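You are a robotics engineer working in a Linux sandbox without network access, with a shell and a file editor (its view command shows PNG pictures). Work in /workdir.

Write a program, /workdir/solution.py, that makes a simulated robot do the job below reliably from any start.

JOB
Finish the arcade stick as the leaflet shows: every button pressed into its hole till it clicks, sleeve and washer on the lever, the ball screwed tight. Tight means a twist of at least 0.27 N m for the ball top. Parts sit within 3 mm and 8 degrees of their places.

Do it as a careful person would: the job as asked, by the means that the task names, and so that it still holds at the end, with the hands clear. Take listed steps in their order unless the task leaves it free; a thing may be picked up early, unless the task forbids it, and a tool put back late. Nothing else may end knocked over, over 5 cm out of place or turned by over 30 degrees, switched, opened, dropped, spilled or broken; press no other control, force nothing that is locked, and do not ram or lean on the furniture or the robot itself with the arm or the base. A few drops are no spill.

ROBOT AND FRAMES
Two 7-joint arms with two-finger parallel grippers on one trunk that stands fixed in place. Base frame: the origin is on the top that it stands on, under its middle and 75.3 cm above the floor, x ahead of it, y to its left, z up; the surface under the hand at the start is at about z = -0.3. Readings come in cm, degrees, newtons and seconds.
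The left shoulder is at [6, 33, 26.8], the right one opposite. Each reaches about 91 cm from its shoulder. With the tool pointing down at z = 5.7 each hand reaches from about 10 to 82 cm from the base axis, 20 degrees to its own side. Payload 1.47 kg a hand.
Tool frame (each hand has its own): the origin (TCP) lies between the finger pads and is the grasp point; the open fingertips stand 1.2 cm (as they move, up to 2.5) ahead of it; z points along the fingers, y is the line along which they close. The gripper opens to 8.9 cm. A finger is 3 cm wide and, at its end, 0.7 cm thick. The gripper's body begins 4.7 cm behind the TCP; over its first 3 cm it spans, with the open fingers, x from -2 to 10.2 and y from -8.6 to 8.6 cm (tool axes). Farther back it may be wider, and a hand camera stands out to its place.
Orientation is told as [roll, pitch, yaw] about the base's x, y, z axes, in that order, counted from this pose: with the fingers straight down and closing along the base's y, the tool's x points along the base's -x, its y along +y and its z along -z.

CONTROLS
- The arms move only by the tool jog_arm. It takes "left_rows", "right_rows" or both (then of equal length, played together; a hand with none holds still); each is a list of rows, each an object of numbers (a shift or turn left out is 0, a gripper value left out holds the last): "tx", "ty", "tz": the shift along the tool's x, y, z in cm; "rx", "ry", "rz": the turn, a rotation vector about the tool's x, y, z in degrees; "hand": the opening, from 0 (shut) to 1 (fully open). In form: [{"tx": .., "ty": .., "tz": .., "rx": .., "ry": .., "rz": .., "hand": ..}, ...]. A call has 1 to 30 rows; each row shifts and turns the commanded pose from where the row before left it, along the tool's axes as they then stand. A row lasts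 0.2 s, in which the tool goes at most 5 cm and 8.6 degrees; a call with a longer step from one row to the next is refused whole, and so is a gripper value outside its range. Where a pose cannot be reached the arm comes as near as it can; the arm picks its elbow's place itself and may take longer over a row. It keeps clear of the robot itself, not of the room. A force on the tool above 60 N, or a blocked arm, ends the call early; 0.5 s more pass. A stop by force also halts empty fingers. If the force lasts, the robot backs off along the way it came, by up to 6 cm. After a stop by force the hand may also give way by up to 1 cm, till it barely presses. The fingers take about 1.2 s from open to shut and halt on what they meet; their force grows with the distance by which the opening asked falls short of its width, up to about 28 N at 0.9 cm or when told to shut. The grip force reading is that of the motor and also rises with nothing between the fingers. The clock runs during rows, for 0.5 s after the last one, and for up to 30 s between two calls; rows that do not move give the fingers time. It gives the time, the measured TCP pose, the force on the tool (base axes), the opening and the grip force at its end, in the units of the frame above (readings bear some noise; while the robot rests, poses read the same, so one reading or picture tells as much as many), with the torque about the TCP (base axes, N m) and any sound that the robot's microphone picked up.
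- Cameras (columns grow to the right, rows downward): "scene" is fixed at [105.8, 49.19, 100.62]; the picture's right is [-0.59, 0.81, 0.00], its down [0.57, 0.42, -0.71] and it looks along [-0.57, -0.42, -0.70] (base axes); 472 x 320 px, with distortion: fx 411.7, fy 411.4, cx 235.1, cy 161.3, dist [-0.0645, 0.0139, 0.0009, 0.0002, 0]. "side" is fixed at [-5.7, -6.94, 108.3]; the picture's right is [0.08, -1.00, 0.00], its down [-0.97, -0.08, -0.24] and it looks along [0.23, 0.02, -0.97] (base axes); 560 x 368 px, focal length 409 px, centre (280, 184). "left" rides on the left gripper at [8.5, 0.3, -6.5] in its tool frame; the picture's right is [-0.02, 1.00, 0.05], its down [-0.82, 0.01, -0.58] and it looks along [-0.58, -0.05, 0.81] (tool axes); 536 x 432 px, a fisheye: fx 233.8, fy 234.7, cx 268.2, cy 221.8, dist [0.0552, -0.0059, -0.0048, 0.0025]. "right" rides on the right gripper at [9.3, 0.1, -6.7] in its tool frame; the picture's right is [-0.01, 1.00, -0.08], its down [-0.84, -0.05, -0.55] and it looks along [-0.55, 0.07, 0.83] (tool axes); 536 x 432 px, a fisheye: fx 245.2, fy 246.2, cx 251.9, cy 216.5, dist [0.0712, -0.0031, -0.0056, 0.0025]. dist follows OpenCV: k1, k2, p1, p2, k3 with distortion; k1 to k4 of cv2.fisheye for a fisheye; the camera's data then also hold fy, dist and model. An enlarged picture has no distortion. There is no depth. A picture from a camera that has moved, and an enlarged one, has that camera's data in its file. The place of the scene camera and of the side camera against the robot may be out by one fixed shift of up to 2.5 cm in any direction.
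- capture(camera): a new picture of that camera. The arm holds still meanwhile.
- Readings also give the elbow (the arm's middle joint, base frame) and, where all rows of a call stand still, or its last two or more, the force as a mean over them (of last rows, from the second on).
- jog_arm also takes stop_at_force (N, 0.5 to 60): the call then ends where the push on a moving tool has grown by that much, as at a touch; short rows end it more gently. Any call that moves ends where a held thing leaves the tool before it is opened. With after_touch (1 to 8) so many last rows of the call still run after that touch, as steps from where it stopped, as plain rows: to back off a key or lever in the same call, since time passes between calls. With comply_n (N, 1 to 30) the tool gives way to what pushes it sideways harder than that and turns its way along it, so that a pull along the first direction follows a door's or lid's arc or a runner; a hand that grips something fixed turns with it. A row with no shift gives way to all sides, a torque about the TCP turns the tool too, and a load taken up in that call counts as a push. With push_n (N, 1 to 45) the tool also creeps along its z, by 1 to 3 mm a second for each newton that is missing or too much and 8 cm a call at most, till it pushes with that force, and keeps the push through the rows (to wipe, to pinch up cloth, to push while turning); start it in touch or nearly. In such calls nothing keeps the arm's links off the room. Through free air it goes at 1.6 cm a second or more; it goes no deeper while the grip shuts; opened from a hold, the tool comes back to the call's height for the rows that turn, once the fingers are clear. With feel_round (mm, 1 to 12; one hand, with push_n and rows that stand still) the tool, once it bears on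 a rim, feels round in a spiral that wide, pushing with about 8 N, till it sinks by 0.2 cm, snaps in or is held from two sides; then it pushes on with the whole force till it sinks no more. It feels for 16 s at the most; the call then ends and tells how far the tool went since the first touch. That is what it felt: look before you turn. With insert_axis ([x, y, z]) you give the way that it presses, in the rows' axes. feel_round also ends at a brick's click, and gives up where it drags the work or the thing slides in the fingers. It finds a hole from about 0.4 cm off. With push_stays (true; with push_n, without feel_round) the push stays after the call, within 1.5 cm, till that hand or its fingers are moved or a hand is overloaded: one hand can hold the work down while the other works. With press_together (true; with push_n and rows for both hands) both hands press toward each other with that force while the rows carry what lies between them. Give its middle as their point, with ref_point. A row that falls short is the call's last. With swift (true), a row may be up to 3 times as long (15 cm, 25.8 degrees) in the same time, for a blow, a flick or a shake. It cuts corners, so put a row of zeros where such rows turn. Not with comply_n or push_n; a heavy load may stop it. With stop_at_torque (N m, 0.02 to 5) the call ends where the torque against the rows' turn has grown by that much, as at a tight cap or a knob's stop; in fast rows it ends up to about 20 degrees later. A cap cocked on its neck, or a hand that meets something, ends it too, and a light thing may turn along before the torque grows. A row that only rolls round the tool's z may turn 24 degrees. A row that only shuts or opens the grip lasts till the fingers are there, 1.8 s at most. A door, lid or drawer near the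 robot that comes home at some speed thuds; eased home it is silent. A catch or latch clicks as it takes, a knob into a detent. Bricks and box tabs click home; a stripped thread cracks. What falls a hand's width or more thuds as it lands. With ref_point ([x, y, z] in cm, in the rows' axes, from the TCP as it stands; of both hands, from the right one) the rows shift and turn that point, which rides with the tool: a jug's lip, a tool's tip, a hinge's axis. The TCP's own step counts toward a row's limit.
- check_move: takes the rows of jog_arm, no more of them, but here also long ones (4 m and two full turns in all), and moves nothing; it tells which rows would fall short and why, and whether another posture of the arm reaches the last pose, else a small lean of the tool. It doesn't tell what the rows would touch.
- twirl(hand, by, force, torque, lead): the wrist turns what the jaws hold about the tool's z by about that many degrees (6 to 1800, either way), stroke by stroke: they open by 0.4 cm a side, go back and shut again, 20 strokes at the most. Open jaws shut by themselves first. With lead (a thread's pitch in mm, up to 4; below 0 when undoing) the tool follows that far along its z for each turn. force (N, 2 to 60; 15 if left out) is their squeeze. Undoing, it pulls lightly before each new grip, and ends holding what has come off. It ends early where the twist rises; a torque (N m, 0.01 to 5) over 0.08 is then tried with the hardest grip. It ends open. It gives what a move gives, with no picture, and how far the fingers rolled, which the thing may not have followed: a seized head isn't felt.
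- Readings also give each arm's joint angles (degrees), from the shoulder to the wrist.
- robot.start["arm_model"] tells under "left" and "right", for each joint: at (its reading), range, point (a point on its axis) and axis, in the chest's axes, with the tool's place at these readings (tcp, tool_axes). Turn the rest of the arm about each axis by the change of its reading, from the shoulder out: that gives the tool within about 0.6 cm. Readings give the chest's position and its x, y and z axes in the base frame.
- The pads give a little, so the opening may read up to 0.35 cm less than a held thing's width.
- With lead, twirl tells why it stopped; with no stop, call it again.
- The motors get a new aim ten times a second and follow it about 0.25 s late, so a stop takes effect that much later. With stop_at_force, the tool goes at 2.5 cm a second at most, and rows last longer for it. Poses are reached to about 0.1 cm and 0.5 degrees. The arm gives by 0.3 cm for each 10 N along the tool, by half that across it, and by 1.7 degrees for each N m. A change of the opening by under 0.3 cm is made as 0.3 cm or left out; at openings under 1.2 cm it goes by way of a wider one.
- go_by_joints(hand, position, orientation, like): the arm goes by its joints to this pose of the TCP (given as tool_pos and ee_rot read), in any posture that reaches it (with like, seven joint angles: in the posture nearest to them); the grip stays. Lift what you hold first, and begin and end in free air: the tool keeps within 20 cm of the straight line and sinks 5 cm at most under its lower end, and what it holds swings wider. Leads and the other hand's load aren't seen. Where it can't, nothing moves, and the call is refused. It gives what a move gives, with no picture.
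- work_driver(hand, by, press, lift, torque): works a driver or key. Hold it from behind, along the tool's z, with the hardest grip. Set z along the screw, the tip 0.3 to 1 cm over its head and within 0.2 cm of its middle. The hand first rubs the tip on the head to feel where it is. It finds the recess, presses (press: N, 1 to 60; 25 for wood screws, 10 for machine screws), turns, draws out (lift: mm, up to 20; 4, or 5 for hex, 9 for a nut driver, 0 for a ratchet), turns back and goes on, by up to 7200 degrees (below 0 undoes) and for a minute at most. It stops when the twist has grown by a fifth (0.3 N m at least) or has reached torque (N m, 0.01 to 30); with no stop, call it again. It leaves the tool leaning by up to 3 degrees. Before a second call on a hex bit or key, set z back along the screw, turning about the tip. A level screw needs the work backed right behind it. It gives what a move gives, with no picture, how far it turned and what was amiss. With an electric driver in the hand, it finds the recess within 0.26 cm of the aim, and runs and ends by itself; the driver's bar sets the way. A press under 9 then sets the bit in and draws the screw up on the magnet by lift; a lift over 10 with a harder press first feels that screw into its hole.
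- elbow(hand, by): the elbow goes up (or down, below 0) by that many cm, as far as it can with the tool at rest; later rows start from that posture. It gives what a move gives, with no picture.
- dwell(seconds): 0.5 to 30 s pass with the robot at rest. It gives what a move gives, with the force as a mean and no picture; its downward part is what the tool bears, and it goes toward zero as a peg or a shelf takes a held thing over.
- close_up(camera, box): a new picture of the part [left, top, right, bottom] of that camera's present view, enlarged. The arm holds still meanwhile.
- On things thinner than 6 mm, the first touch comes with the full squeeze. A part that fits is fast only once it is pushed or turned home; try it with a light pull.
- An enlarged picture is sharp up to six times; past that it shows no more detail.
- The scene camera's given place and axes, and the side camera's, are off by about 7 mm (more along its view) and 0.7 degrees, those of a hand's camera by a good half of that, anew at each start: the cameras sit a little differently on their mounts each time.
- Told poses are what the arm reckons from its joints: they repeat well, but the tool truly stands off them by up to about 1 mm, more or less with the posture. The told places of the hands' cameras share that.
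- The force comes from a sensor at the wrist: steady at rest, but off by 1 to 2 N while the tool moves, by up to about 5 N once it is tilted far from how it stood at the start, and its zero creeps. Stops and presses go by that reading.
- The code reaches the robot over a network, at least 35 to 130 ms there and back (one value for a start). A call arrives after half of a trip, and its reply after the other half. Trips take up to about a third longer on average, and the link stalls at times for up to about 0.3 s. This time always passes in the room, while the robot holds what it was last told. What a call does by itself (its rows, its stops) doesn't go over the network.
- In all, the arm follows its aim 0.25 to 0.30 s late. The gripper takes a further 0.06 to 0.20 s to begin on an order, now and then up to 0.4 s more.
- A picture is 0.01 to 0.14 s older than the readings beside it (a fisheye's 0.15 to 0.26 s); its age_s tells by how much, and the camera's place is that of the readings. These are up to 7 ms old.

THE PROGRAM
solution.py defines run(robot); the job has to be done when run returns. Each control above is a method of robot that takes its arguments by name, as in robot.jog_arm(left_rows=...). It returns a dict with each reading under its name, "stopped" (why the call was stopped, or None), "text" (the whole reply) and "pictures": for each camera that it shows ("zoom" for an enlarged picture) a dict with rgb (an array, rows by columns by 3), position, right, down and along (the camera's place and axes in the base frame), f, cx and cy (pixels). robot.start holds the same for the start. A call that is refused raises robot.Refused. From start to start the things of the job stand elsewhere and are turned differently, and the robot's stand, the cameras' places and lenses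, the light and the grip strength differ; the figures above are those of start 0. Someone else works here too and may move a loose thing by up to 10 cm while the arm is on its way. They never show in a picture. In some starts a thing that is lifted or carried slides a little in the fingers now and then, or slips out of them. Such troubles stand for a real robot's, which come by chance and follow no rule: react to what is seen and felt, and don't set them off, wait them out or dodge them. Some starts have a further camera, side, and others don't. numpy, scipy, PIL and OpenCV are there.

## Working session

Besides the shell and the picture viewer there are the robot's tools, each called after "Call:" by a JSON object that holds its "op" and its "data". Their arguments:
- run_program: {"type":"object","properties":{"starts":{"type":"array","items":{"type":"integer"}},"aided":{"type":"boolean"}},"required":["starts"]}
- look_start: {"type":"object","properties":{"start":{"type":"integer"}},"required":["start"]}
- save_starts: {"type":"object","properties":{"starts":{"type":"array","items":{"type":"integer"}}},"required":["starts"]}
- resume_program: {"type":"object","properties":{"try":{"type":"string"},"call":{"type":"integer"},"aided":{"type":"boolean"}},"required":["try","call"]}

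Start 0 reads:
time_s: 0.0
left_tool_pos: [37.33, 11.87, 36.79]
left_ee_rot: [0.0, 0.0, 0.1]
left_wrist_force: [0.0, 0.0, 0.0]
left_torque: [0.0, 0.0, 0.0]
left_grip_width: 8.87
left_gripper_force: 0.0
left_joint angles: [37.7, -18.9, -3.0, 113.0, -1.0, 85.9, -145.0]
left_elbow: [2.61, 35.99, 56.19]
right_tool_pos: [40.13, -23.13, 28.83]
right_ee_rot: [-0.1, -0.1, 0.1]
right_wrist_force: [0.0, 0.0, 0.0]
right_torque: [0.0, 0.0, 0.0]
right_grip_width: 8.87
right_gripper_force: 0.1
right_joint angles: [64.1, -32.2, -38.2, 129.6, -19.9, 77.4, -145.2]
right_elbow: [3.61, -45.3, 53.81]
chest position: [-0.01, 0.0, 26.81]
chest axes: [[1.0, 0.0003, 0.0], [-0.0003, 1.0, 0.0], [0.0, 0.0, 1.0]]
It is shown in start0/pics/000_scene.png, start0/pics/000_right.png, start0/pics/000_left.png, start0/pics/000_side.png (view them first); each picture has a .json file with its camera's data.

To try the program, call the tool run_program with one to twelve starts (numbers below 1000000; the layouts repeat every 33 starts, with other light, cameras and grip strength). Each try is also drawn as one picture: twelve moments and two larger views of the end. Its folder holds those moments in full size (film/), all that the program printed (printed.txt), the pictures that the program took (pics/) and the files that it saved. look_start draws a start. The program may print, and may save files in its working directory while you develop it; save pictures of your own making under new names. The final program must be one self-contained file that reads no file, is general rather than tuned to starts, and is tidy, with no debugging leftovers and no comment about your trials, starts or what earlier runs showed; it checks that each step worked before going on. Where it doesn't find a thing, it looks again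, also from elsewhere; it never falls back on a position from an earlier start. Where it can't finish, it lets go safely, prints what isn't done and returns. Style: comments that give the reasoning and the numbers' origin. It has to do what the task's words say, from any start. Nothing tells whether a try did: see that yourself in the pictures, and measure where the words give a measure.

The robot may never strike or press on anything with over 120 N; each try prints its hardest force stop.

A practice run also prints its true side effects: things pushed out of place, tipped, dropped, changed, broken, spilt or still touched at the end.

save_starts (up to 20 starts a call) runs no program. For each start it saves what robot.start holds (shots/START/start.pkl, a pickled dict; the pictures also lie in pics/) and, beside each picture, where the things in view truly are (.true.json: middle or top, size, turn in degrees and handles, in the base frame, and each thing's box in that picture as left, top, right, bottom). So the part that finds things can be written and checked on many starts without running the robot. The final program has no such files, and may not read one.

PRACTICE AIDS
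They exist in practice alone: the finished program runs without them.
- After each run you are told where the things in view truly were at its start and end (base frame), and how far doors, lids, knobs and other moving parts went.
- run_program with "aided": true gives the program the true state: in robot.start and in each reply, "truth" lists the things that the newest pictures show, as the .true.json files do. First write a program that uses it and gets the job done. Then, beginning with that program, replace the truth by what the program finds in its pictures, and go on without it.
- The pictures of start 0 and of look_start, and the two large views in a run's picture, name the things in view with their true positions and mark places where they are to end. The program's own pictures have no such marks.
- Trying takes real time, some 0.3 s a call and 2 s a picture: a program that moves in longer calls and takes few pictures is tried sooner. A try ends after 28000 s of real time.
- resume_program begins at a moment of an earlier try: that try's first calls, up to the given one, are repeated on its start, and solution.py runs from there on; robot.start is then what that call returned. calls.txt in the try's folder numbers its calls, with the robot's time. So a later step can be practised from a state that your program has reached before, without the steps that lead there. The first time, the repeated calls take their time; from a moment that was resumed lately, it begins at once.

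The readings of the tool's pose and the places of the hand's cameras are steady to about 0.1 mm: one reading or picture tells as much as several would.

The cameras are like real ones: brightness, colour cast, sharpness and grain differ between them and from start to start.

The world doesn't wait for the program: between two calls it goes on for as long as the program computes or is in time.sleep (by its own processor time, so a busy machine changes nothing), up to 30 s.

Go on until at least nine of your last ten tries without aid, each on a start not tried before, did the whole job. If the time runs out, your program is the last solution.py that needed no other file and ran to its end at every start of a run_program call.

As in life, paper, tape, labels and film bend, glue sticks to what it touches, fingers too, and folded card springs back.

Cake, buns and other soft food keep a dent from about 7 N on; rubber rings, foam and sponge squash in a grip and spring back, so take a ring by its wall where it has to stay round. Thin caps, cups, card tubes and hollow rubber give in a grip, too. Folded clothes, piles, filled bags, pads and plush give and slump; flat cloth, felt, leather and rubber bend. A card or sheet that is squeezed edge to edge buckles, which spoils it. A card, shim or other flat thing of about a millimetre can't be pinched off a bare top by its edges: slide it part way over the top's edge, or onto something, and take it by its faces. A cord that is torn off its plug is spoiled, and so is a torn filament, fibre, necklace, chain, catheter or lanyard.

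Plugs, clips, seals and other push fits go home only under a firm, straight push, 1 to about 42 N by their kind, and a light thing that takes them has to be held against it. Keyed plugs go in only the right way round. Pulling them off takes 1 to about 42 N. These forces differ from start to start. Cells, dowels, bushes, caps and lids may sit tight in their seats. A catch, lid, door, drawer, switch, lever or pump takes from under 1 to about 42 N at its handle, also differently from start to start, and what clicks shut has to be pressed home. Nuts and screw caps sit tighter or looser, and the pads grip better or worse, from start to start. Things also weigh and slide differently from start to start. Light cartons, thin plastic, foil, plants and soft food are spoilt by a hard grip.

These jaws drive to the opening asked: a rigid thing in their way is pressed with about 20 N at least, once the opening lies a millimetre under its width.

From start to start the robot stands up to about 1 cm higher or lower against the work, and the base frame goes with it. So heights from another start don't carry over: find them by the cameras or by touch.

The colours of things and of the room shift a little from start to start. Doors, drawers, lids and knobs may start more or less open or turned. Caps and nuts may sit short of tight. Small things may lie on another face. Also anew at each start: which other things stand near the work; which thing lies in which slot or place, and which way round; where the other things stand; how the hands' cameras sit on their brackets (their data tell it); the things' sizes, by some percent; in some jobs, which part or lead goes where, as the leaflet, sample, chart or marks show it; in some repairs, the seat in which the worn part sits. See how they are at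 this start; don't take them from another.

```bash
cd /workdir; ls -laR . | head -50; for f in start0/pics/*.json; do echo $f; cat $f; echo; done; nproc; free -g; python3 -c "import cv2, numpy, scipy; print(cv2.__version__, numpy.__version__, scipy.__version__)"; pip list 2>/dev/null
```

```text
.:
total 16
drwxr-xr-x  4 agent agent 4096 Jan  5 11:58 .
drwxr-xr-x 22 root  root  4096 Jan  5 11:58 ..
drwxr-xr-x  2 agent agent 4096 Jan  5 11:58 pics
drwxr-xr-x  3 agent agent 4096 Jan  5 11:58 start0

./pics:
total 8
drwxr-xr-x 2 agent agent 4096 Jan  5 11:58 .
drwxr-xr-x 4 agent agent 4096 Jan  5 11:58 ..

./start0:
total 12
drwxr-xr-x 3 agent agent 4096 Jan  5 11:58 .
drwxr-xr-x 4 agent agent 4096 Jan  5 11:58 ..
drwxr-xr-x 2 agent agent 4096 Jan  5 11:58 pics

./start0/pics:
total 1236
drwxr-xr-x 2 agent agent   4096 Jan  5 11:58 .
drwxr-xr-x 3 agent agent   4096 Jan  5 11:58 ..
-rw-r--r-- 1 agent agent    272 Jan  1  1970 000_left.json
-rw-r--r-- 1 agent agent 306702 Jan  1  1970 000_left.png
-rw-r--r-- 1 agent agent    270 Jan  1  1970 000_right.json
-rw-r--r-- 1 agent agent 331456 Jan  1  1970 000_right.png
-rw-r--r-- 1 agent agent    273 Jan  1  1970 000_scene.json
-rw-r--r-- 1 agent agent 253324 Jan  1  1970 000_scene.png
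-rw-r--r-- 1 agent agent    193 Jan  1  1970 000_side.json
-rw-r--r-- 1 agent agent 344158 Jan  1  1970 000_side.png
start0/pics/000_left.json
{"position": [28.75, 12.15, 43.36], "right": [0.0155, 0.9987, -0.0488], "down": [0.8159, 0.0156, 0.578], "along": [0.5779, -0.0488, -0.8146], "f": 233.8, "cx": 268.2, "cy": 221.8, "fy": 234.7, "dist": [0.0552, -0.0059, -0.0048, 0.0025], "model": "fisheye", "age_s": 0.237}
start0/pics/000_right.json
{"position": [30.7, -23.09, 35.54], "right": [0.0055, 0.9967, 0.0813], "down": [0.8352, -0.0493, 0.5478], "along": [0.55, 0.0649, -0.8327], "f": 245.2, "cx": 251.9, "cy": 216.5, "fy": 246.2, "dist": [0.0712, -0.0031, -0.0056, 0.0025], "model": "fisheye", "age_s": 0.198}
start0/pics/000_scene.json
{"position": [105.8, 49.19, 100.62], "right": [-0.5911, 0.8066, 0.0], "down": [0.5668, 0.4154, -0.7115], "along": [-0.5739, -0.4206, -0.7027], "f": 411.7, "cx": 235.1, "cy": 161.3, "fy": 411.4, "dist": [-0.0645, 0.0139, 0.0009, 0.0002, 0], "model": "radial", "age_s": 0.03}
start0/pics/000_side.json
{"position": [-5.7, -6.94, 108.3], "right": [0.0805, -0.9968, 0.0], "down": [-0.9687, -0.0782, -0.2357], "along": [0.2349, 0.019, -0.9718], "f": 408.6, "cx": 280.0, "cy": 184.0, "age_s": 0.028}
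2
               total        used        free      shared  buff/cache   available
Mem:               3           0           3           0           0           3
Swap:              0           0           0
4.12.0 2.3.5 1.16.1
```

View /workdir/start0/pics/000_scene.png

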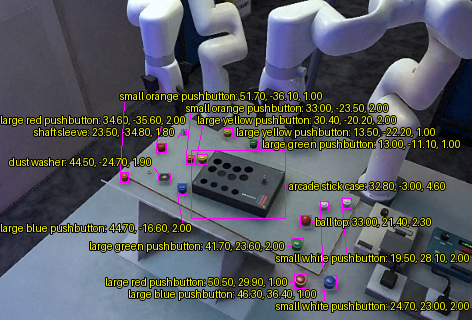

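View /workdir/start0/pics/000_right.png

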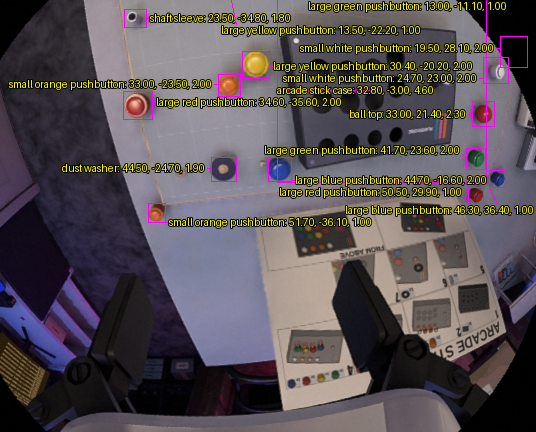

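View /workdir/start0/pics/000_left.png

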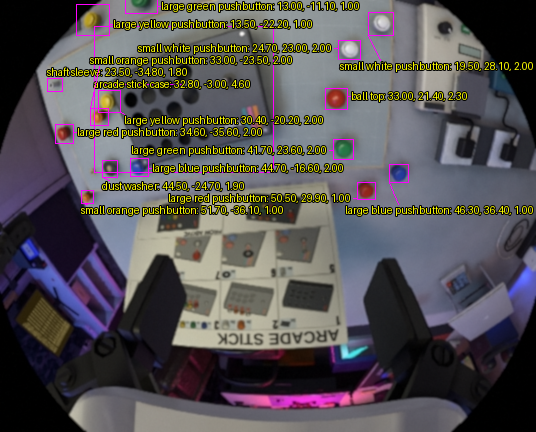

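View /workdir/start0/pics/000_side.png

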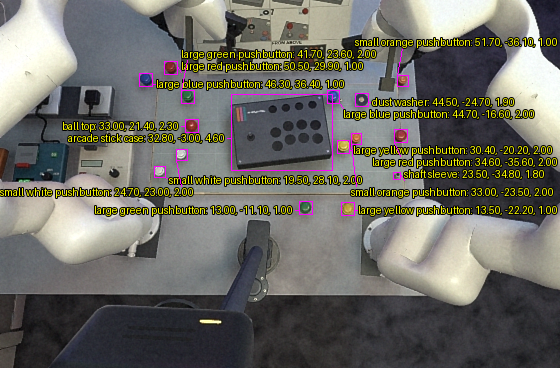

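Call:
{"op": "save_starts", "data": {"starts": [0,1,2,3,4,5,6,7,8,9,10,11,12,13,14,15,16,17,18,19]}}

```text
shots/0: start.pkl, pics/000_scene.true.json, pics/000_right.true.json, pics/000_left.true.json, pics/000_side.true.json
shots/1: start.pkl, pics/000_scene.true.json, pics/000_right.true.json, pics/000_left.true.json, pics/000_side.true.json
shots/2: start.pkl, pics/000_scene.true.json, pics/000_right.true.json, pics/000_left.true.json, pics/000_side.true.json
shots/3: start.pkl, pics/000_scene.true.json, pics/000_right.true.json, pics/000_left.true.json, pics/000_side.true.json
shots/4: start.pkl, pics/000_scene.true.json, pics/000_right.true.json, pics/000_left.true.json, pics/000_side.true.json
shots/5: start.pkl, pics/000_scene.true.json, pics/000_right.true.json, pics/000_left.true.json, pics/000_side.true.json
shots/6: start.pkl, pics/000_scene.true.json, pics/000_right.true.json, pics/000_left.true.json, pics/000_side.true.json
shots/7: start.pkl, pics/000_scene.true.json, pics/000_right.true.json, pics/000_left.true.json, pics/000_side.true.json
shots/8: start.pkl, pics/000_scene.true.json, pics/000_right.true.json, pics/000_left.true.json, pics/000_side.true.json
shots/9: start.pkl, pics/000_scene.true.json, pics/000_right.true.json, pics/000_left.true.json, pics/000_side.true.json
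shots/10: start.pkl, pics/000_scene.true.json, pics/000_right.true.json, pics/000_left.true.json, pics/000_side.true.json
shots/11: start.pkl, pics/000_scene.true.json, pics/000_right.true.json, pics/000_left.true.json, pics/000_side.true.json
shots/12: start.pkl, pics/000_scene.true.json, pics/000_right.true.json, pics/000_left.true.json, pics/000_side.true.json
shots/13: start.pkl, pics/000_scene.true.json, pics/000_right.true.json, pics/000_left.true.json, pics/000_side.true.json
shots/14: start.pkl, pics/000_scene.true.json, pics/000_right.true.json, pics/000_left.true.json, pics/000_side.true.json
shots/15: start.pkl, pics/000_scene.true.json, pics/000_right.true.json, pics/000_left.true.json, pics/000_side.true.json
shots/16: start.pkl, pics/000_scene.true.json, pics/000_right.true.json, pics/000_left.true.json, pics/000_side.true.json
shots/17: start.pkl, pics/000_scene.true.json, pics/000_right.true.json, pics/000_left.true.json, pics/000_side.true.json
shots/18: start.pkl, pics/000_scene.true.json, pics/000_right.true.json, pics/000_left.true.json, pics/000_side.true.json
shots/19: start.pkl, pics/000_scene.true.json, pics/000_right.true.json, pics/000_left.true.json, pics/000_side.true.json
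```

Call:
{"op": "save_starts", "data": {"starts": [20,21,22,23,24,25,26,27,28,29,30,31,32]}}

```text
shots/20: start.pkl, pics/000_scene.true.json, pics/000_right.true.json, pics/000_left.true.json, pics/000_side.true.json
shots/21: start.pkl, pics/000_scene.true.json, pics/000_right.true.json, pics/000_left.true.json, pics/000_side.true.json
shots/22: start.pkl, pics/000_scene.true.json, pics/000_right.true.json, pics/000_left.true.json, pics/000_side.true.json
shots/23: start.pkl, pics/000_scene.true.json, pics/000_right.true.json, pics/000_left.true.json, pics/000_side.true.json
shots/24: start.pkl, pics/000_scene.true.json, pics/000_right.true.json, pics/000_left.true.json, pics/000_side.true.json
shots/25: start.pkl, pics/000_scene.true.json, pics/000_right.true.json, pics/000_left.true.json, pics/000_side.true.json
shots/26: start.pkl, pics/000_scene.true.json, pics/000_right.true.json, pics/000_left.true.json, pics/000_side.true.json
shots/27: start.pkl, pics/000_scene.true.json, pics/000_right.true.json, pics/000_left.true.json, pics/000_side.true.json
shots/28: start.pkl, pics/000_scene.true.json, pics/000_right.true.json, pics/000_left.true.json, pics/000_side.true.json
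shots/29: start.pkl, pics/000_scene.true.json, pics/000_right.true.json, pics/000_left.true.json, pics/000_side.true.json
shots/30: start.pkl, pics/000_scene.true.json, pics/000_right.true.json, pics/000_left.true.json, pics/000_side.true.json
shots/31: start.pkl, pics/000_scene.true.json, pics/000_right.true.json, pics/000_left.true.json, pics/000_side.true.json
shots/32: start.pkl, pics/000_scene.true.json, pics/000_right.true.json, pics/000_left.true.json, pics/000_side.true.json
```

```bash
cd /workdir; ls shots/0 shots/0/pics; cat shots/0/pics/000_side.true.json; echo; python3 -c "
import pickle
s=pickle.load(open('shots/0/start.pkl','rb'))
for k,v in s.items():
    if k=='pictures':
        for c,p in v.items(): print(c,{a:(b if a!='rgb' else b.shape) for a,b in p.items()})
    else: print(k,repr(v))
"
```

```text
shots/0:
pics
start.pkl

shots/0/pics:
000_left.json
000_left.png
000_left.true.json
000_right.json
000_right.png
000_right.true.json
000_scene.json
000_scene.png
000_scene.true.json
000_side.json
000_side.png
000_side.true.json
{"time_s": 0.0, "things": [{"name": "arcade stick case", "centre": [32.8, -3.0, 4.6], "size": [25.0, 17.2, 7.8], "yaw": -78.0, "tilt": 0, "foot_top_z": [0.7, 8.5], "box": [231, 94, 332, 170]}, {"name": "shaft sleeve", "centre": [23.5, -34.8, 1.8], "size": [1.2, 1.2, 2.3], "yaw": 27.0, "tilt": 0, "foot_top_z": [0.7, 3.0], "box": [393, 172, 400, 179]}, {"name": "dust washer", "centre": [44.5, -24.7, 1.9], "size": [3.6, 3.6, 0.2], "yaw": -92.0, "tilt": 0, "foot_top_z": [1.8, 2.0], "box": [355, 93, 368, 106]}, {"name": "large red pushbutton", "centre": [50.5, 29.9, 1.0], "size": [3.1, 3.1, 2.7], "yaw": 127.0, "tilt": 0, "foot_top_z": [-0.3, 2.3], "box": [164, 61, 177, 74]}, {"name": "large yellow pushbutton", "centre": [30.4, -20.2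, 2.0], "size": [3.1, 3.1, 2.7], "yaw": 62.0, "tilt": 0, "foot_top_z": [0.7, 3.3], "box": [337, 140, 349, 153]}, {"name": "large green pushbutton", "centre": [13.0, -11.1, 1.0], "size": [3.1, 3.1, 2.7], "yaw": 99.0, "tilt": 0, "foot_top_z": [-0.3, 2.3], "box": [299, 201, 312, 214]}, {"name": "large blue pushbutton", "centre": [44.7, -16.6, 2.0], "size": [3.1, 3.1, 2.7], "yaw": -43.0, "tilt": 0, "foot_top_z": [0.7, 3.3], "box": [327, 90, 339, 103]}, {"name": "large blue pushbutton", "centre": [46.3, 36.4, 1.0], "size": [3.1, 3.1, 2.7], "yaw": -44.0, "tilt": 0, "foot_top_z": [-0.3, 2.3], "box": [139, 73, 152, 86]}, {"name": "large red pushbutton", "centre": [34.6, -35.6, 2.0], "size": [3.1, 3.1, 2.7], "yaw": -144.0, "tilt": 0, "foot_top_z": [0.7, 3.3], "box": [394, 129, 407, 142]}, {"name": "large yellow pushbutton", "centre": [13.5, -22.2, 1.0], "size": [3.1, 3.1, 2.7], "yaw": -4.0, "tilt": 0, "foot_top_z": [-0.3, 2.3], "box": [341, 202, 354, 215]}, {"name": "large green pushbutton", "centre": [41.7, 23.6, 2.0], "size": [3.1, 3.1, 2.7], "yaw": 140.0, "tilt": 0, "foot_top_z": [0.7, 3.3], "box": [181, 90, 194, 103]}, {"name": "small white pushbutton", "centre": [19.5, 28.1, 2.0], "size": [2.6, 2.6, 2.7], "yaw": -47.0, "tilt": 0, "foot_top_z": [0.7, 3.3], "box": [154, 166, 165, 177]}, {"name": "small orange pushbutton", "centre": [33.0, -23.5, 2.0], "size": [2.6, 2.6, 2.7], "yaw": 57.0, "tilt": 0, "foot_top_z": [0.7, 3.3], "box": [351, 133, 361, 144]}, {"name": "small orange pushbutton", "centre": [51.7, -36.1, 1.0], "size": [2.6, 2.6, 2.7], "yaw": 12.0, "tilt": 0, "foot_top_z": [-0.3, 2.3], "box": [397, 75, 408, 86]}, {"name": "small white pushbutton", "centre": [24.7, 23.0, 2.0], "size": [2.6, 2.6, 2.7], "yaw": -45.0, "tilt": 0, "foot_top_z": [0.7, 3.3], "box": [176, 149,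 187, 160]}, {"name": "ball top", "centre": [33.0, 21.4, 2.3], "size": [3.4, 3.4, 3.3], "yaw": 146.0, "tilt": 0, "foot_top_z": [0.7, 3.9], "box": [185, 119, 198, 132]}]}
stopped None
text 'time_s: 0.0\nleft_tool_pos: [37.33, 11.87, 36.79]\nleft_ee_rot: [0.0, 0.0, 0.1]\nleft_wrist_force: [0.0, 0.0, 0.0]\nleft_torque: [0.0, 0.0, 0.0]\nleft_grip_width: 8.87\nleft_gripper_force: 0.0\nleft_joint angles: [37.7, -18.9, -3.0, 113.0, -1.0, 85.9, -145.0]\nleft_elbow: [2.61, 35.99, 56.19]\nright_tool_pos: [40.13, -23.13, 28.83]\nright_ee_rot: [-0.1, -0.1, 0.1]\nright_wrist_force: [0.0, 0.0, 0.0]\nright_torque: [0.0, 0.0, 0.0]\nright_grip_width: 8.87\nright_gripper_force: 0.1\nright_joint angles: [64.1, -32.2, -38.2, 129.6, -19.9, 77.4, -145.2]\nright_elbow: [3.61, -45.3, 53.81]\nchest position: [-0.01, 0.0, 26.81]\nchest axes: [[1.0, 0.0003, 0.0], [-0.0003, 1.0, 0.0], [0.0, 0.0, 1.0]]'
time_s 0.0
left_tool_pos [37.33, 11.87, 36.79]
left_ee_rot [0.0, 0.0, 0.1]
left_wrist_force [0.0, 0.0, 0.0]
left_torque [0.0, 0.0, 0.0]
left_grip_width 8.87
left_gripper_force 0.0
left_joint angles [37.7, -18.9, -3.0, 113.0, -1.0, 85.9, -145.0]
left_elbow [2.61, 35.99, 56.19]
right_tool_pos [40.13, -23.13, 28.83]
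right_ee_rot [-0.1, -0.1, 0.1]
right_wrist_force [0.0, 0.0, 0.0]
right_torque [0.0, 0.0, 0.0]
right_grip_width 8.87
right_gripper_force 0.1
right_joint angles [64.1, -32.2, -38.2, 129.6, -19.9, 77.4, -145.2]
right_elbow [3.61, -45.3, 53.81]
chest position [-0.01, 0.0, 26.81]
chest axes [[1.0, 0.0003, 0.0], [-0.0003, 1.0, 0.0], [0.0, 0.0, 1.0]]
scene {'position': array([105.8 ,  49.19, 100.62]), 'right': array([-0.5911,  0.8066,  0.    ]), 'down': array([ 0.5668,  0.4154, -0.7115]), 'along': array([-0.5739, -0.4206, -0.7027]), 'f': 411.7, 'cx': 235.1, 'cy': 161.3, 'fy': 411.4, 'dist': array([-0.0645,  0.0139,  0.0009,  0.0002,  0.    ]), 'model': 'radial', 'age_s': 0.03, 'rgb': (320, 472, 3)}
right {'position': array([ 30.7 , -23.09,  35.54]), 'right': array([0.0055, 0.9967, 0.0813]), 'down': array([ 0.8352, -0.0493,  0.5478]), 'along': array([ 0.55  ,  0.0649, -0.8327]), 'f': 245.2, 'cx': 251.9, 'cy': 216.5, 'fy': 246.2, 'dist': array([ 0.0712, -0.0031, -0.0056,  0.0025]), 'model': 'fisheye', 'age_s': 0.198, 'rgb': (432, 536, 3)}
left {'position': array([28.75, 12.15, 43.36]), 'right': array([ 0.0155,  0.9987, -0.0488]), 'down': array([0.8159, 0.0156, 0.578 ]), 'along': array([ 0.5779, -0.0488, -0.8146]), 'f': 233.8, 'cx': 268.2, 'cy': 221.8, 'fy': 234.7, 'dist': array([ 0.0552, -0.0059, -0.0048,  0.0025]), 'model': 'fisheye', 'age_s': 0.237, 'rgb': (432, 536, 3)}
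side {'position': array([ -5.7 ,  -6.94, 108.3 ]), 'right': array([ 0.0805, -0.9968,  0.    ]), 'down': array([-0.9687, -0.0782, -0.2357]), 'along': array([ 0.2349,  0.019 , -0.9718]), 'f': 408.6, 'cx': 280.0, 'cy': 184.0, 'age_s': 0.028, 'rgb': (368, 560, 3)}
arm_model {'left': {'at': [37.74, -18.88, -3.01, 112.96, -0.96, 85.93, -145.0], 'range': [[-175.0, 175.0], [-116.0, 118.0], [-175.0, 175.0], [-3.0, 181.0], [-175.0, 175.0], [-95.0, 178.0], [-175.0, 175.0]], 'point': [[6.0, 33.0, 0.0], [6.0, 33.0, 0.0], [-1.5, 38.8, 27.73], [2.59, 35.99, 29.42], [31.12, 16.2, 34.7], [31.12, 16.2, 34.7], [37.34, 11.85, 25.0]], 'axis': [[0.0, 0.0, -1.0], [0.6121, 0.7908, 0.0], [0.2559, -0.1981, -0.9462], [0.5719, 0.8201, -0.017], [-0.8174, 0.5716, 0.0716], [0.573, 0.8195, -0.0002], [0.0006, -0.0002, 1.0]], 'slides': [False, False, False, False, False, False, False], 'tcp': [37.33, 11.85, 10.02], 'tool_axes': [[-1.0, -0.0007, 0.0006], [-0.0007, 1.0, 0.0002], [-0.0006, 0.0002, -1.0]]}, 'right': {'at': [64.09, -32.22, -38.21, 129.61, -19.85, 77.43, -145.18], 'range': [[-175.0, 175.0], [-116.0, 118.0], [-175.0, 175.0], [-3.0, 181.0], [-175.0, 175.0], [-95.0, 178.0], [-175.0, 175.0]], 'point': [[6.0, -33.0, 0.0], [6.0, -33.0, 0.0], [-0.83, -47.05, 24.79], [3.62, -45.33, 26.99], [33.85, -27.46, 26.69], [33.85, -27.46, 26.69], [40.1, -23.12, 17.0]], 'axis': [[0.0, 0.0, 1.0], [-0.8994, 0.437, 0.0], [-0.233, -0.4795, 0.846], [-0.4781, 0.8141, 0.3298], [0.801, 0.5581, -0.2166], [-0.5721, 0.8202, -0.0019], [0.0019, -0.001, -1.0]], 'slides': [False, False, False, False, False, False, False], 'tcp': [40.13, -23.14, 2.02], 'tool_axes': [[-1.0, -0.0014, -0.0019], [-0.0014, 1.0, -0.001], [0.0019, -0.001, -1.0]]}}
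```

```bash
cd /workdir; python3 -c "
import json,glob,pickle,numpy as np
for i in range(33):
    s=pickle.load(open(f'shots/{i}/start.pkl','rb'))
    T={}
    for c in s['pictures']:
        t=json.load(open(f'shots/{i}/pics/000_{c}.true.json'))
        for th in t['things']: T[(th['name'],tuple(th['centre']))]=th
    print('==',i,list(s['pictures']),s['left_tool_pos'],s['right_tool_pos'],len(T))
    for k,th in sorted(T.items()):
        if 'pushbutton' not in th['name'] or th['tilt']!=0: print('   ',th['name'],th['centre'],th['size'],th['yaw'],th['tilt'],th['foot_top_z'])
    b=[th for th in T.values() if 'pushbutton' in th['name']]
    from collections import Counter
    if i<6: print('   ',dict(Counter(x['name'][:-11] for x in b)), set(tuple(x['size']) for x in b))
" | head -120
```

```text
== 0 ['scene', 'right', 'left', 'side'] [37.33, 11.87, 36.79] [40.13, -23.13, 28.83] 16
    arcade stick case [32.8, -3.0, 4.6] [25.0, 17.2, 7.8] -78.0 0 [0.7, 8.5]
    ball top [33.0, 21.4, 2.3] [3.4, 3.4, 3.3] 146.0 0 [0.7, 3.9]
    dust washer [44.5, -24.7, 1.9] [3.6, 3.6, 0.2] -92.0 0 [1.8, 2.0]
    shaft sleeve [23.5, -34.8, 1.8] [1.2, 1.2, 2.3] 27.0 0 [0.7, 3.0]
    {'large red': 2, 'large yellow': 2, 'large green': 2, 'large blue': 2, 'small white': 2, 'small orange': 2} {(2.6, 2.6, 2.7), (3.1, 3.1, 2.7)}
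== 1 ['scene', 'right', 'left', 'side'] [29.57, 29.24, 21.61] [29.58, -29.25, 21.62] 16
    arcade stick case [45.9, 27.5, 4.3] [25.4, 17.5, 7.9] 125.0 0 [0.4, 8.3]
    ball top [51.7, 41.4, 2.0] [3.5, 3.5, 3.3] 82.0 0 [0.4, 3.7]
    dust washer [24.9, 42.2, 1.7] [3.6, 3.6, 0.2] -42.0 0 [1.6, 1.8]
    large blue pushbutton [50.1, -10.5, 1.0] [3.2, 3.2, 2.7] 45.0 83 [-0.8, 2.7]
    shaft sleeve [26.6, 37.6, 1.5] [1.2, 1.2, 2.3] 57.0 0 [0.4, 2.7]
    {'large red': 2, 'large yellow': 2, 'large green': 2, 'large blue': 2, 'small white': 2, 'small orange': 2} {(2.6, 2.6, 2.7), (3.2, 3.2, 2.7)}
== 2 ['scene', 'right', 'left', 'side'] [44.63, 28.48, 25.72] [36.59, -13.95, 36.54] 16
    arcade stick case [53.7, 0.4, 4.0] [23.7, 16.3, 7.4] 79.0 0 [0.3, 7.7]
    ball top [73.1, 37.8, 1.0] [3.2, 3.2, 3.1] 86.0 0 [-0.6, 2.5]
    dust washer [45.3, 25.1, 1.5] [3.4, 3.4, 0.2] -74.0 0 [1.4, 1.6]
    large red pushbutton [52.7, 38.0, 0.9] [3.0, 3.0, 2.5] 180.0 83 [-1.3, 3.1]
    shaft sleeve [41.4, 9.5, 1.4] [1.2, 1.2, 2.2] -58.0 0 [0.3, 2.5]
    {'large red': 2, 'large yellow': 2, 'large green': 2, 'large blue': 2, 'small white': 2, 'small orange': 2} {(3.0, 3.0, 2.5), (2.4, 2.4, 2.5)}
== 3 ['scene', 'right', 'left', 'side'] [44.72, 32.17, 26.61] [38.97, -3.85, 31.2] 16
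    arcade stick case [53.3, 5.7, 3.8] [24.5, 16.8, 7.6] 94.0 0 [0.0, 7.7]
    ball top [50.7, 41.7, 0.7] [3.3, 3.3, 3.2] 86.0 0 [-0.9, 2.3]
    dust washer [43.2, 27.9, 1.3] [3.5, 3.5, 0.2] -99.0 0 [1.2, 1.4]
    shaft sleeve [68.1, 36.7, 1.1] [1.2, 1.2, 2.3] 82.0 0 [0.0, 2.3]
    {'large red': 2, 'large yellow': 2, 'large green': 2, 'large blue': 2, 'small white': 2, 'small orange': 2} {(3.1, 3.1, 2.6), (2.5, 2.5, 2.6)}
== 4 ['scene', 'right', 'left', 'side'] [44.11, 13.97, 26.91] [42.15, -19.12, 28.58] 16
    arcade stick case [46.2, -5.3, 4.0] [24.6, 16.9, 7.7] 75.0 0 [0.2, 7.9]
    ball top [68.2, 4.8, 0.8] [3.4, 3.4, 3.2] -87.0 0 [-0.8, 2.5]
    dust washer [42.4, 18.8, 1.5] [3.5, 3.5, 0.2] 94.0 0 [1.4, 1.6]
    shaft sleeve [63.6, 3.0, 1.3] [1.2, 1.2, 2.3] -53.0 0 [0.2, 2.5]
    {'large red': 2, 'large yellow': 2, 'large green': 2, 'large blue': 2, 'small white': 2, 'small orange': 2} {(3.1, 3.1, 2.6), (2.5, 2.5, 2.6)}
== 5 ['scene', 'right', 'left', 'side'] [45.47, 27.87, 33.37] [38.48, -7.34, 32.94] 16
    arcade stick case [60.2, 14.8, 4.5] [23.7, 16.3, 7.4] 100.0 0 [0.8, 8.2]
    ball top [35.9, 45.6, 1.5] [3.2, 3.2, 3.1] -41.0 0 [-0.1, 3.0]
    dust washer [46.4, 33.8, 2.0] [3.4, 3.4, 0.2] -65.0 0 [1.9, 2.1]
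    large yellow pushbutton [50.4, -15.1, 1.3] [3.0, 3.0, 2.5] -70.0 84 [-0.3, 2.9]
    shaft sleeve [49.7, 32.7, 1.9] [1.2, 1.2, 2.2] 32.0 0 [0.8, 3.0]
    small white pushbutton [49.2, -20.7, 1.3] [2.4, 2.4, 2.5] 145.0 138 [-0.7, 3.4]
    {'large red': 2, 'large yellow': 2, 'large green': 2, 'large blue': 2, 'small white': 2, 'small orange': 2} {(3.0, 3.0, 2.5), (2.4, 2.4, 2.5)}
== 6 ['scene', 'right', 'left', 'side'] [42.51, 18.47, 30.63] [41.26, -21.06, 32.17] 16
    arcade stick case [51.9, -3.7, 4.4] [24.5, 16.8, 7.6] 92.0 0 [0.6, 8.3]
    ball top [48.3, -21.7, 2.2] [3.3, 3.3, 3.2] -62.0 0 [0.6, 3.8]
    dust washer [46.3, 21.9, 1.9] [3.5, 3.5, 0.2] 71.0 0 [1.8, 1.9]
    shaft sleeve [69.2, 3.4, 1.7] [1.2, 1.2, 2.3] -18.0 0 [0.6, 2.9]
== 7 ['scene', 'right', 'left', 'side'] [38.95, 4.34, 33.2] [39.89, -30.47, 29.41] 16
    arcade stick case [55.3, -6.6, 4.0] [24.1, 16.5, 7.5] 80.0 0 [0.2, 7.8]
    ball top [43.2, -36.2, 1.8] [3.3, 3.3, 3.1] -146.0 0 [0.2, 3.4]
    dust washer [50.9, 17.0, 1.5] [3.4, 3.4, 0.2] -95.0 0 [1.4, 1.6]
    large red pushbutton [73.7, -20.1, 0.7] [3.0, 3.0, 2.6] 171.0 84 [-0.9, 2.4]
    shaft sleeve [40.6, 32.8, 0.4] [1.2, 1.2, 2.2] 86.0 0 [-0.7, 1.5]
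== 8 ['scene', 'right', 'left', 'side'] [38.76, -5.76, 31.76] [40.36, -49.81, 30.86] 16
    arcade stick case [42.2, -24.6, 4.3] [24.9, 17.1, 7.8] 59.0 0 [0.4, 8.1]
    ball top [60.9, -27.0, 2.0] [3.4, 3.4, 3.2] 36.0 0 [0.4, 3.6]
    dust washer [47.0, 0.0, 1.6] [3.5, 3.5, 0.2] 80.0 0 [1.5, 1.7]
    large green pushbutton [15.0, -49.6, 1.1] [3.1, 3.1, 2.6] 169.0 28 [-1.0, 3.3]
    large red pushbutton [32.6, -61.7, 0.9] [3.1, 3.1, 2.6] 136.0 84 [-1.4, 3.1]
    shaft sleeve [67.0, -22.7, 0.5] [1.2, 1.2, 2.3] 22.0 0 [-0.6, 1.7]
    small orange pushbutton [45.3, 14.1, 0.6] [2.6, 2.6, 2.6] -116.0 84 [-1.3, 2.5]
== 9 ['scene', 'right', 'left', 'side'] [35.98, 15.45, 31.7] [36.52, -14.01, 36.22] 16
    arcade stick case [48.8, 7.6, 3.9] [24.4, 16.8, 7.6] 66.0 0 [0.1, 7.7]
    ball top [49.4, -25.9, 1.7] [3.3, 3.3, 3.2] 136.0 0 [0.1, 3.3]
    dust washer [44.0, 30.3, 1.3] [3.5, 3.5, 0.2] -88.0 0 [1.2, 1.4]
    shaft sleeve [42.2, 35.0, 1.2] [1.2, 1.2, 2.2] 65.0 0 [0.1, 2.3]
== 10 ['scene', 'right', 'left', 'side'] [46.28, 1.25, 26.54] [19.93, -70.56, 29.76] 16
    arcade stick case [37.6, -22.7, 4.1] [25.4, 17.5, 7.9] -140.0 0 [0.1, 8.1]
    ball top [54.3, 1.1, 1.8] [3.5, 3.5, 3.3] -99.0 0 [0.1, 3.4]
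    dust washer [49.1, -1.4, 1.4] [3.6, 3.6, 0.2] 32.0 0 [1.3, 1.5]
    large red pushbutton [75.7, -6.5, 0.6] [3.2, 3.2, 2.7] 47.0 84 [-1.1, 2.4]
    large yellow pushbutton [6.3, -44.0, 0.9] [3.2, 3.2, 2.7] -169.0 25 [-1.3, 3.0]
    shaft sleeve [57.3, -25.1, 1.3] [1.2, 1.2, 2.3] -44.0 0 [0.1, 2.5]
== 11 ['scene', 'right', 'left', 'side'] [35.75, 15.99, 34.25] [44.6, -12.16, 26.62] 16
    arcade stick case [51.7, 5.0, 3.9] [23.9, 16.4, 7.5] 84.0 0 [0.2, 7.7]
    ball top [75.3, 21.7, 0.8] [3.3, 3.3, 3.1] -151.0 0 [-0.8, 2.4]
    dust washer [45.1, 25.6, 1.4] [3.4, 3.4, 0.2] 97.0 0 [1.3, 1.5]
    shaft sleeve [56.4, 27.2, 1.3] [1.2, 1.2, 2.2] -62.0 0 [0.2, 2.4]
== 12 ['scene', 'right', 'left', 'side'] [50.58, 35.72, 27.94] [38.76, -5.59, 30.35] 16
    arcade stick case [54.2, 9.1, 4.1] [25.2, 17.3, 7.9] 109.0 0 [0.1, 8.0]
    ball top [38.2, 43.3, 0.8] [3.4, 3.4, 3.3] -133.0 0 [-0.8, 2.4]
    dust washer [44.4, 31.2, 1.4] [3.6, 3.6, 0.2] 83.0 0 [1.3, 1.5]
    shaft sleeve [66.2, 29.8, 1.3] [1.2, 1.2, 2.3] 64.0 0 [0.1, 2.5]
== 13 ['scene', 'right', 'left', 'side'] [18.65, 70.99, 28.32] [46.25, 1.85, 36.01] 16
    arcade stick case [42.3, 32.7, 4.9] [25.2, 17.3, 7.9] 137.0 0 [0.9, 8.8]
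    ball top [29.2, 57.8, 2.6] [3.4, 3.4, 3.3] -110.0 0 [0.9, 4.2]
    dust washer [20.9, 44.1, 2.2] [3.6, 3.6, 0.2] 120.0 0 [2.1, 2.3]
    shaft sleeve [26.0, 30.8, 2.1] [1.2, 1.2, 2.3] 137.0 0 [0.9, 3.3]
== 14 ['scene', 'right', 'left', 'side'] [45.92, -5.53, 23.45] [44.57, -46.07, 26.49] 16
    arcade stick case [41.9, -20.3, 3.8] [23.9, 16.5, 7.5] 131.0 0 [0.0, 7.5]
    ball top [31.3, -49.6, 1.6] [3.3, 3.3, 3.1] 56.0 0 [0.0, 3.2]
    dust washer [50.2, 3.6, 1.3] [3.4, 3.4, 0.2] 58.0 0 [1.2, 1.4]
    shaft sleeve [69.1, -9.9, 1.2] [1.2, 1.2, 2.2] 136.0 0 [0.0, 2.3]
== 15 ['scene', 'right', 'left', 'side'] [40.03, 23.2, 32.45] [37.14, -12.48, 34.88] 16
    arcade stick case [56.2, 6.3, 4.5] [23.9, 16.4, 7.5] 89.0 0 [0.7, 8.2]
    ball top [70.2, -20.6, 2.3] [3.3, 3.3, 3.1] 24.0 0 [0.7, 3.9]
    dust washer [44.6, 29.1, 2.0] [3.4, 3.4, 0.2] -89.0 0 [1.9, 2.1]
    shaft sleeve [51.2, 31.3, 1.8] [1.2, 1.2, 2.2] 120.0 0 [0.7, 3.0]
== 16 ['scene', 'right', 'left', 'side'] [39.02, 3.48, 31.69] [43.38, -33.03, 31.62] 16
    arcade stick case [33.2, -15.6, 4.2] [23.8, 16.4, 7.4] -85.0 0 [0.5, 8.0]
    ball top [17.9, -5.6, 2.1] [3.3, 3.3, 3.1] 92.0 0 [0.5, 3.6]
    dust washer [44.0, -38.7, 1.7] [3.4, 3.4, 0.2] -103.0 0 [1.6, 1.8]
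    shaft sleeve [45.3, -18.1, 1.6] [1.2, 1.2, 2.2] -5.0 0 [0.5, 2.7]
== 17 ['scene', 'right', 'left', 'side'] [37.39, 27.33, 32.15] [37.84, -10.17, 30.94] 16
    arcade stick case [44.9, -2.5, 4.3] [24.1, 16.6, 7.5] 76.0 0 [0.6, 8.1]
    ball top [41.9, 15.8, 2.1] [3.3, 3.3, 3.1] -63.0 0 [0.6, 3.7]
    dust washer [40.9, 22.9, 1.8] [3.4, 3.4, 0.2] -90.0 0 [1.7, 1.9]
    shaft sleeve [34.7, 11.7, 1.7] [1.2, 1.2, 2.2] -177.0 0 [0.6, 2.8]
== 18 ['scene', 'right', 'left', 'side'] [38.78, 25.19, 28.14] [38.5, -7.36, 36.87] 16
    arcade stick case [56.7, 8.6, 4.5] [25.3, 17.4, 7.9] 97.0 0 [0.6, 8.5]
    ball top [41.2, 36.0, 2.2] [3.5, 3.5, 3.3] -79.0 0 [0.6, 3.9]
    dust washer [44.9, 31.1, 1.9] [3.6, 3.6, 0.2] 84.0 0 [1.8, 2.0]
    shaft sleeve [72.7, 26.1, 1.7] [1.2, 1.2, 2.3] -101.0 0 [0.6, 2.9]
== 19 ['scene', 'right', 'left', 'side'] [41.3, 20.88, 34.83] [38.35, -8.02, 31.91] 16
    arcade stick case [50.8, 2.0, 4.3] [23.9, 16.5, 7.5] 87.0 0 [0.6, 8.1]
    ball top [39.9, 36.2, 1.2] [3.3, 3.3, 3.1] -80.0 0 [-0.3, 2.8]
    dust washer [46.3, 23.8, 1.8] [3.4, 3.4, 0.2] 94.0 0 [1.7, 1.9]
    shaft sleeve [50.4, 24.7, 1.7] [1.2, 1.2, 2.2] -5.0 0 [0.6, 2.8]
== 20 ['scene', 'right', 'left', 'side'] [50.42, 41.2, 30.88] [39.89, -54.29, 36.55] 16
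    arcade stick case [57.5, 3.2, 4.6] [24.3, 16.7, 7.6] 85.0 0 [0.8, 8.4]
    ball top [71.7, 28.9, 2.4] [3.3, 3.3, 3.2] 171.0 0 [0.8, 4.0]
    dust washer [47.5, 26.3, 2.1] [3.5, 3.5, 0.2] 81.0 0 [2.0, 2.2]
```

```bash
cd /workdir; mkdir -p dev; cat > dev/truth.py <<'E'
import json,glob,pickle,numpy as np
def load(i):
    s=pickle.load(open(f'/workdir/shots/{i}/start.pkl','rb'))
    T={}
    for c in s['pictures']:
        t=json.load(open(f'/workdir/shots/{i}/pics/000_{c}.true.json'))
        for th in t['things']: T[(th['name'],tuple(th['centre']))]=th
    return s,list(T.values())
E
python3 -c "
import sys; sys.path.insert(0,'dev')
from truth import *
for i in range(33):
    s,T=load(i)
    c=[t for t in T if 'case' in t['name']][0]
    o=[(t['name'][:8],t['tilt']) for t in T if t['tilt']!=0]
    P=np.array([t['centre'] for t in T])
    print(i,len(s['pictures']),len(T),c['centre'],c['yaw'],c['size'][0],P[:,:2].min(0),P[:,:2].max(0),o)
"
python3 -c "
import cv2,numpy as np,os
ims=[]
for i in [1,2,5,8,10,13]:
    a=cv2.imread(f'shots/{i}/pics/000_scene.png'); ims.append(cv2.resize(a,(590,400)))
cv2.imwrite('dev/m.png',np.vstack([np.hstack(ims[:3]),np.hstack(ims[3:])]))
"
```

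```text
0 4 16 [32.8, -3.0, 4.6] -78.0 25.0 [ 13.  -36.1] [51.7 36.4] []
1 4 16 [45.9, 27.5, 4.3] 125.0 25.4 [ 16.3 -10.5] [80.4 56.7] [('large bl', 83)]
2 4 16 [53.7, 0.4, 4.0] 79.0 23.7 [ 33.9 -32.4] [75.1 38. ] [('large re', 83)]
3 4 16 [53.3, 5.7, 3.8] 94.0 24.5 [ 40.  -29.6] [71.7 41.7] []
4 4 16 [46.2, -5.3, 4.0] 75.0 24.6 [ 23.4 -40. ] [71.6 31.3] []
5 4 16 [60.2, 14.8, 4.5] 100.0 23.7 [ 35.9 -20.7] [81.1 45.6] [('large ye', 84), ('small wh', 138)]
6 4 16 [51.9, -3.7, 4.4] 92.0 24.5 [ 31.  -38.1] [72.5 21.9] []
7 4 16 [55.3, -6.6, 4.0] 80.0 24.1 [ 33.6 -43.9] [73.7 32.8] [('large re', 84)]
8 4 16 [42.2, -24.6, 4.3] 59.0 24.9 [ 15.  -61.7] [73.3 14.1] [('large re', 84), ('large gr', 28), ('small or', 84)]
9 4 16 [48.8, 7.6, 3.9] 66.0 24.4 [ 25.3 -27.6] [69.6 36.2] []
10 4 16 [37.6, -22.7, 4.1] -140.0 25.4 [  6.3 -49.9] [75.7  1.1] [('large ye', 25), ('large re', 84)]
11 4 16 [51.7, 5.0, 3.9] 84.0 23.9 [ 38.9 -28.1] [75.3 34.6] []
12 4 16 [54.2, 9.1, 4.1] 109.0 25.2 [ 36.7 -28.4] [79.5 44. ] []
13 4 16 [42.3, 32.7, 4.9] 137.0 25.2 [8.6 9. ] [76.7 57.8] []
14 4 16 [41.9, -20.3, 3.8] 131.0 23.9 [ 18.3 -49.8] [70.8  5.3] []
15 4 16 [56.2, 6.3, 4.5] 89.0 23.9 [ 40.1 -24. ] [74.  43.1] []
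16 4 16 [33.2, -15.6, 4.2] -85.0 23.8 [ 17.2 -52.3] [48.  17.5] []
17 4 16 [44.9, -2.5, 4.3] 76.0 24.1 [ 21.9 -37.9] [64.5 37. ] []
18 4 16 [56.7, 8.6, 4.5] 97.0 25.3 [ 41.2 -23.7] [77.8 42. ] []
19 4 16 [50.8, 2.0, 4.3] 87.0 23.9 [ 33.5 -32.8] [75.  37.1] []
20 4 16 [57.5, 3.2, 4.6] 85.0 24.3 [ 43.8 -24.4] [77.6 36.4] []
21 4 16 [52.3, 4.8, 4.5] 78.0 24.0 [ 37.2 -29.3] [72.7 42. ] [('large gr', 84)]
22 4 16 [57.5, 11.3, 4.9] 103.0 25.2 [ 35.5 -28.4] [73.8 43.2] [('ball top', 123)]
23 4 16 [52.9, 7.9, 4.3] 100.0 23.9 [ 42.4 -20.1] [78.4 46.5] []
24 4 16 [45.4, 9.6, 3.9] 98.0 24.0 [ 27.  -23.9] [66.9 45.2] [('shaft sl', 90), ('ball top', 5)]
25 4 16 [50.8, 8.9, 4.5] 104.0 24.7 [ 31.8 -21.6] [75.7 39.5] [('ball top', 123)]
26 4 16 [41.5, -19.4, 4.6] 61.0 24.2 [  7.7 -53.5] [67.4  2.8] [('large gr', 24)]
27 4 16 [49.1, 11.2, 4.4] -173.0 24.7 [ 31.3 -24.9] [70.6 39.6] []
28 4 16 [44.5, 23.4, 4.4] 115.0 24.4 [ 19.3 -12.1] [67.  52.6] [('large ye', 21), ('large ye', 84)]
29 4 16 [49.9, -0.5, 4.4] 91.0 24.5 [ 27.5 -36.7] [72.9 33.2] [('large ye', 83), ('large gr', 84)]
30 4 16 [54.1, 16.0, 4.7] 111.0 24.2 [ 36.2 -16.2] [82.2 46.3] [('large bl', 84)]
31 4 16 [51.7, 25.2, 4.2] 122.0 25.3 [30.6 -9.3] [70.5 61.6] []
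32 4 16 [50.0, 16.3, 4.5] 120.0 23.7 [ 37.4 -23.4] [76.9 48.3] []
```

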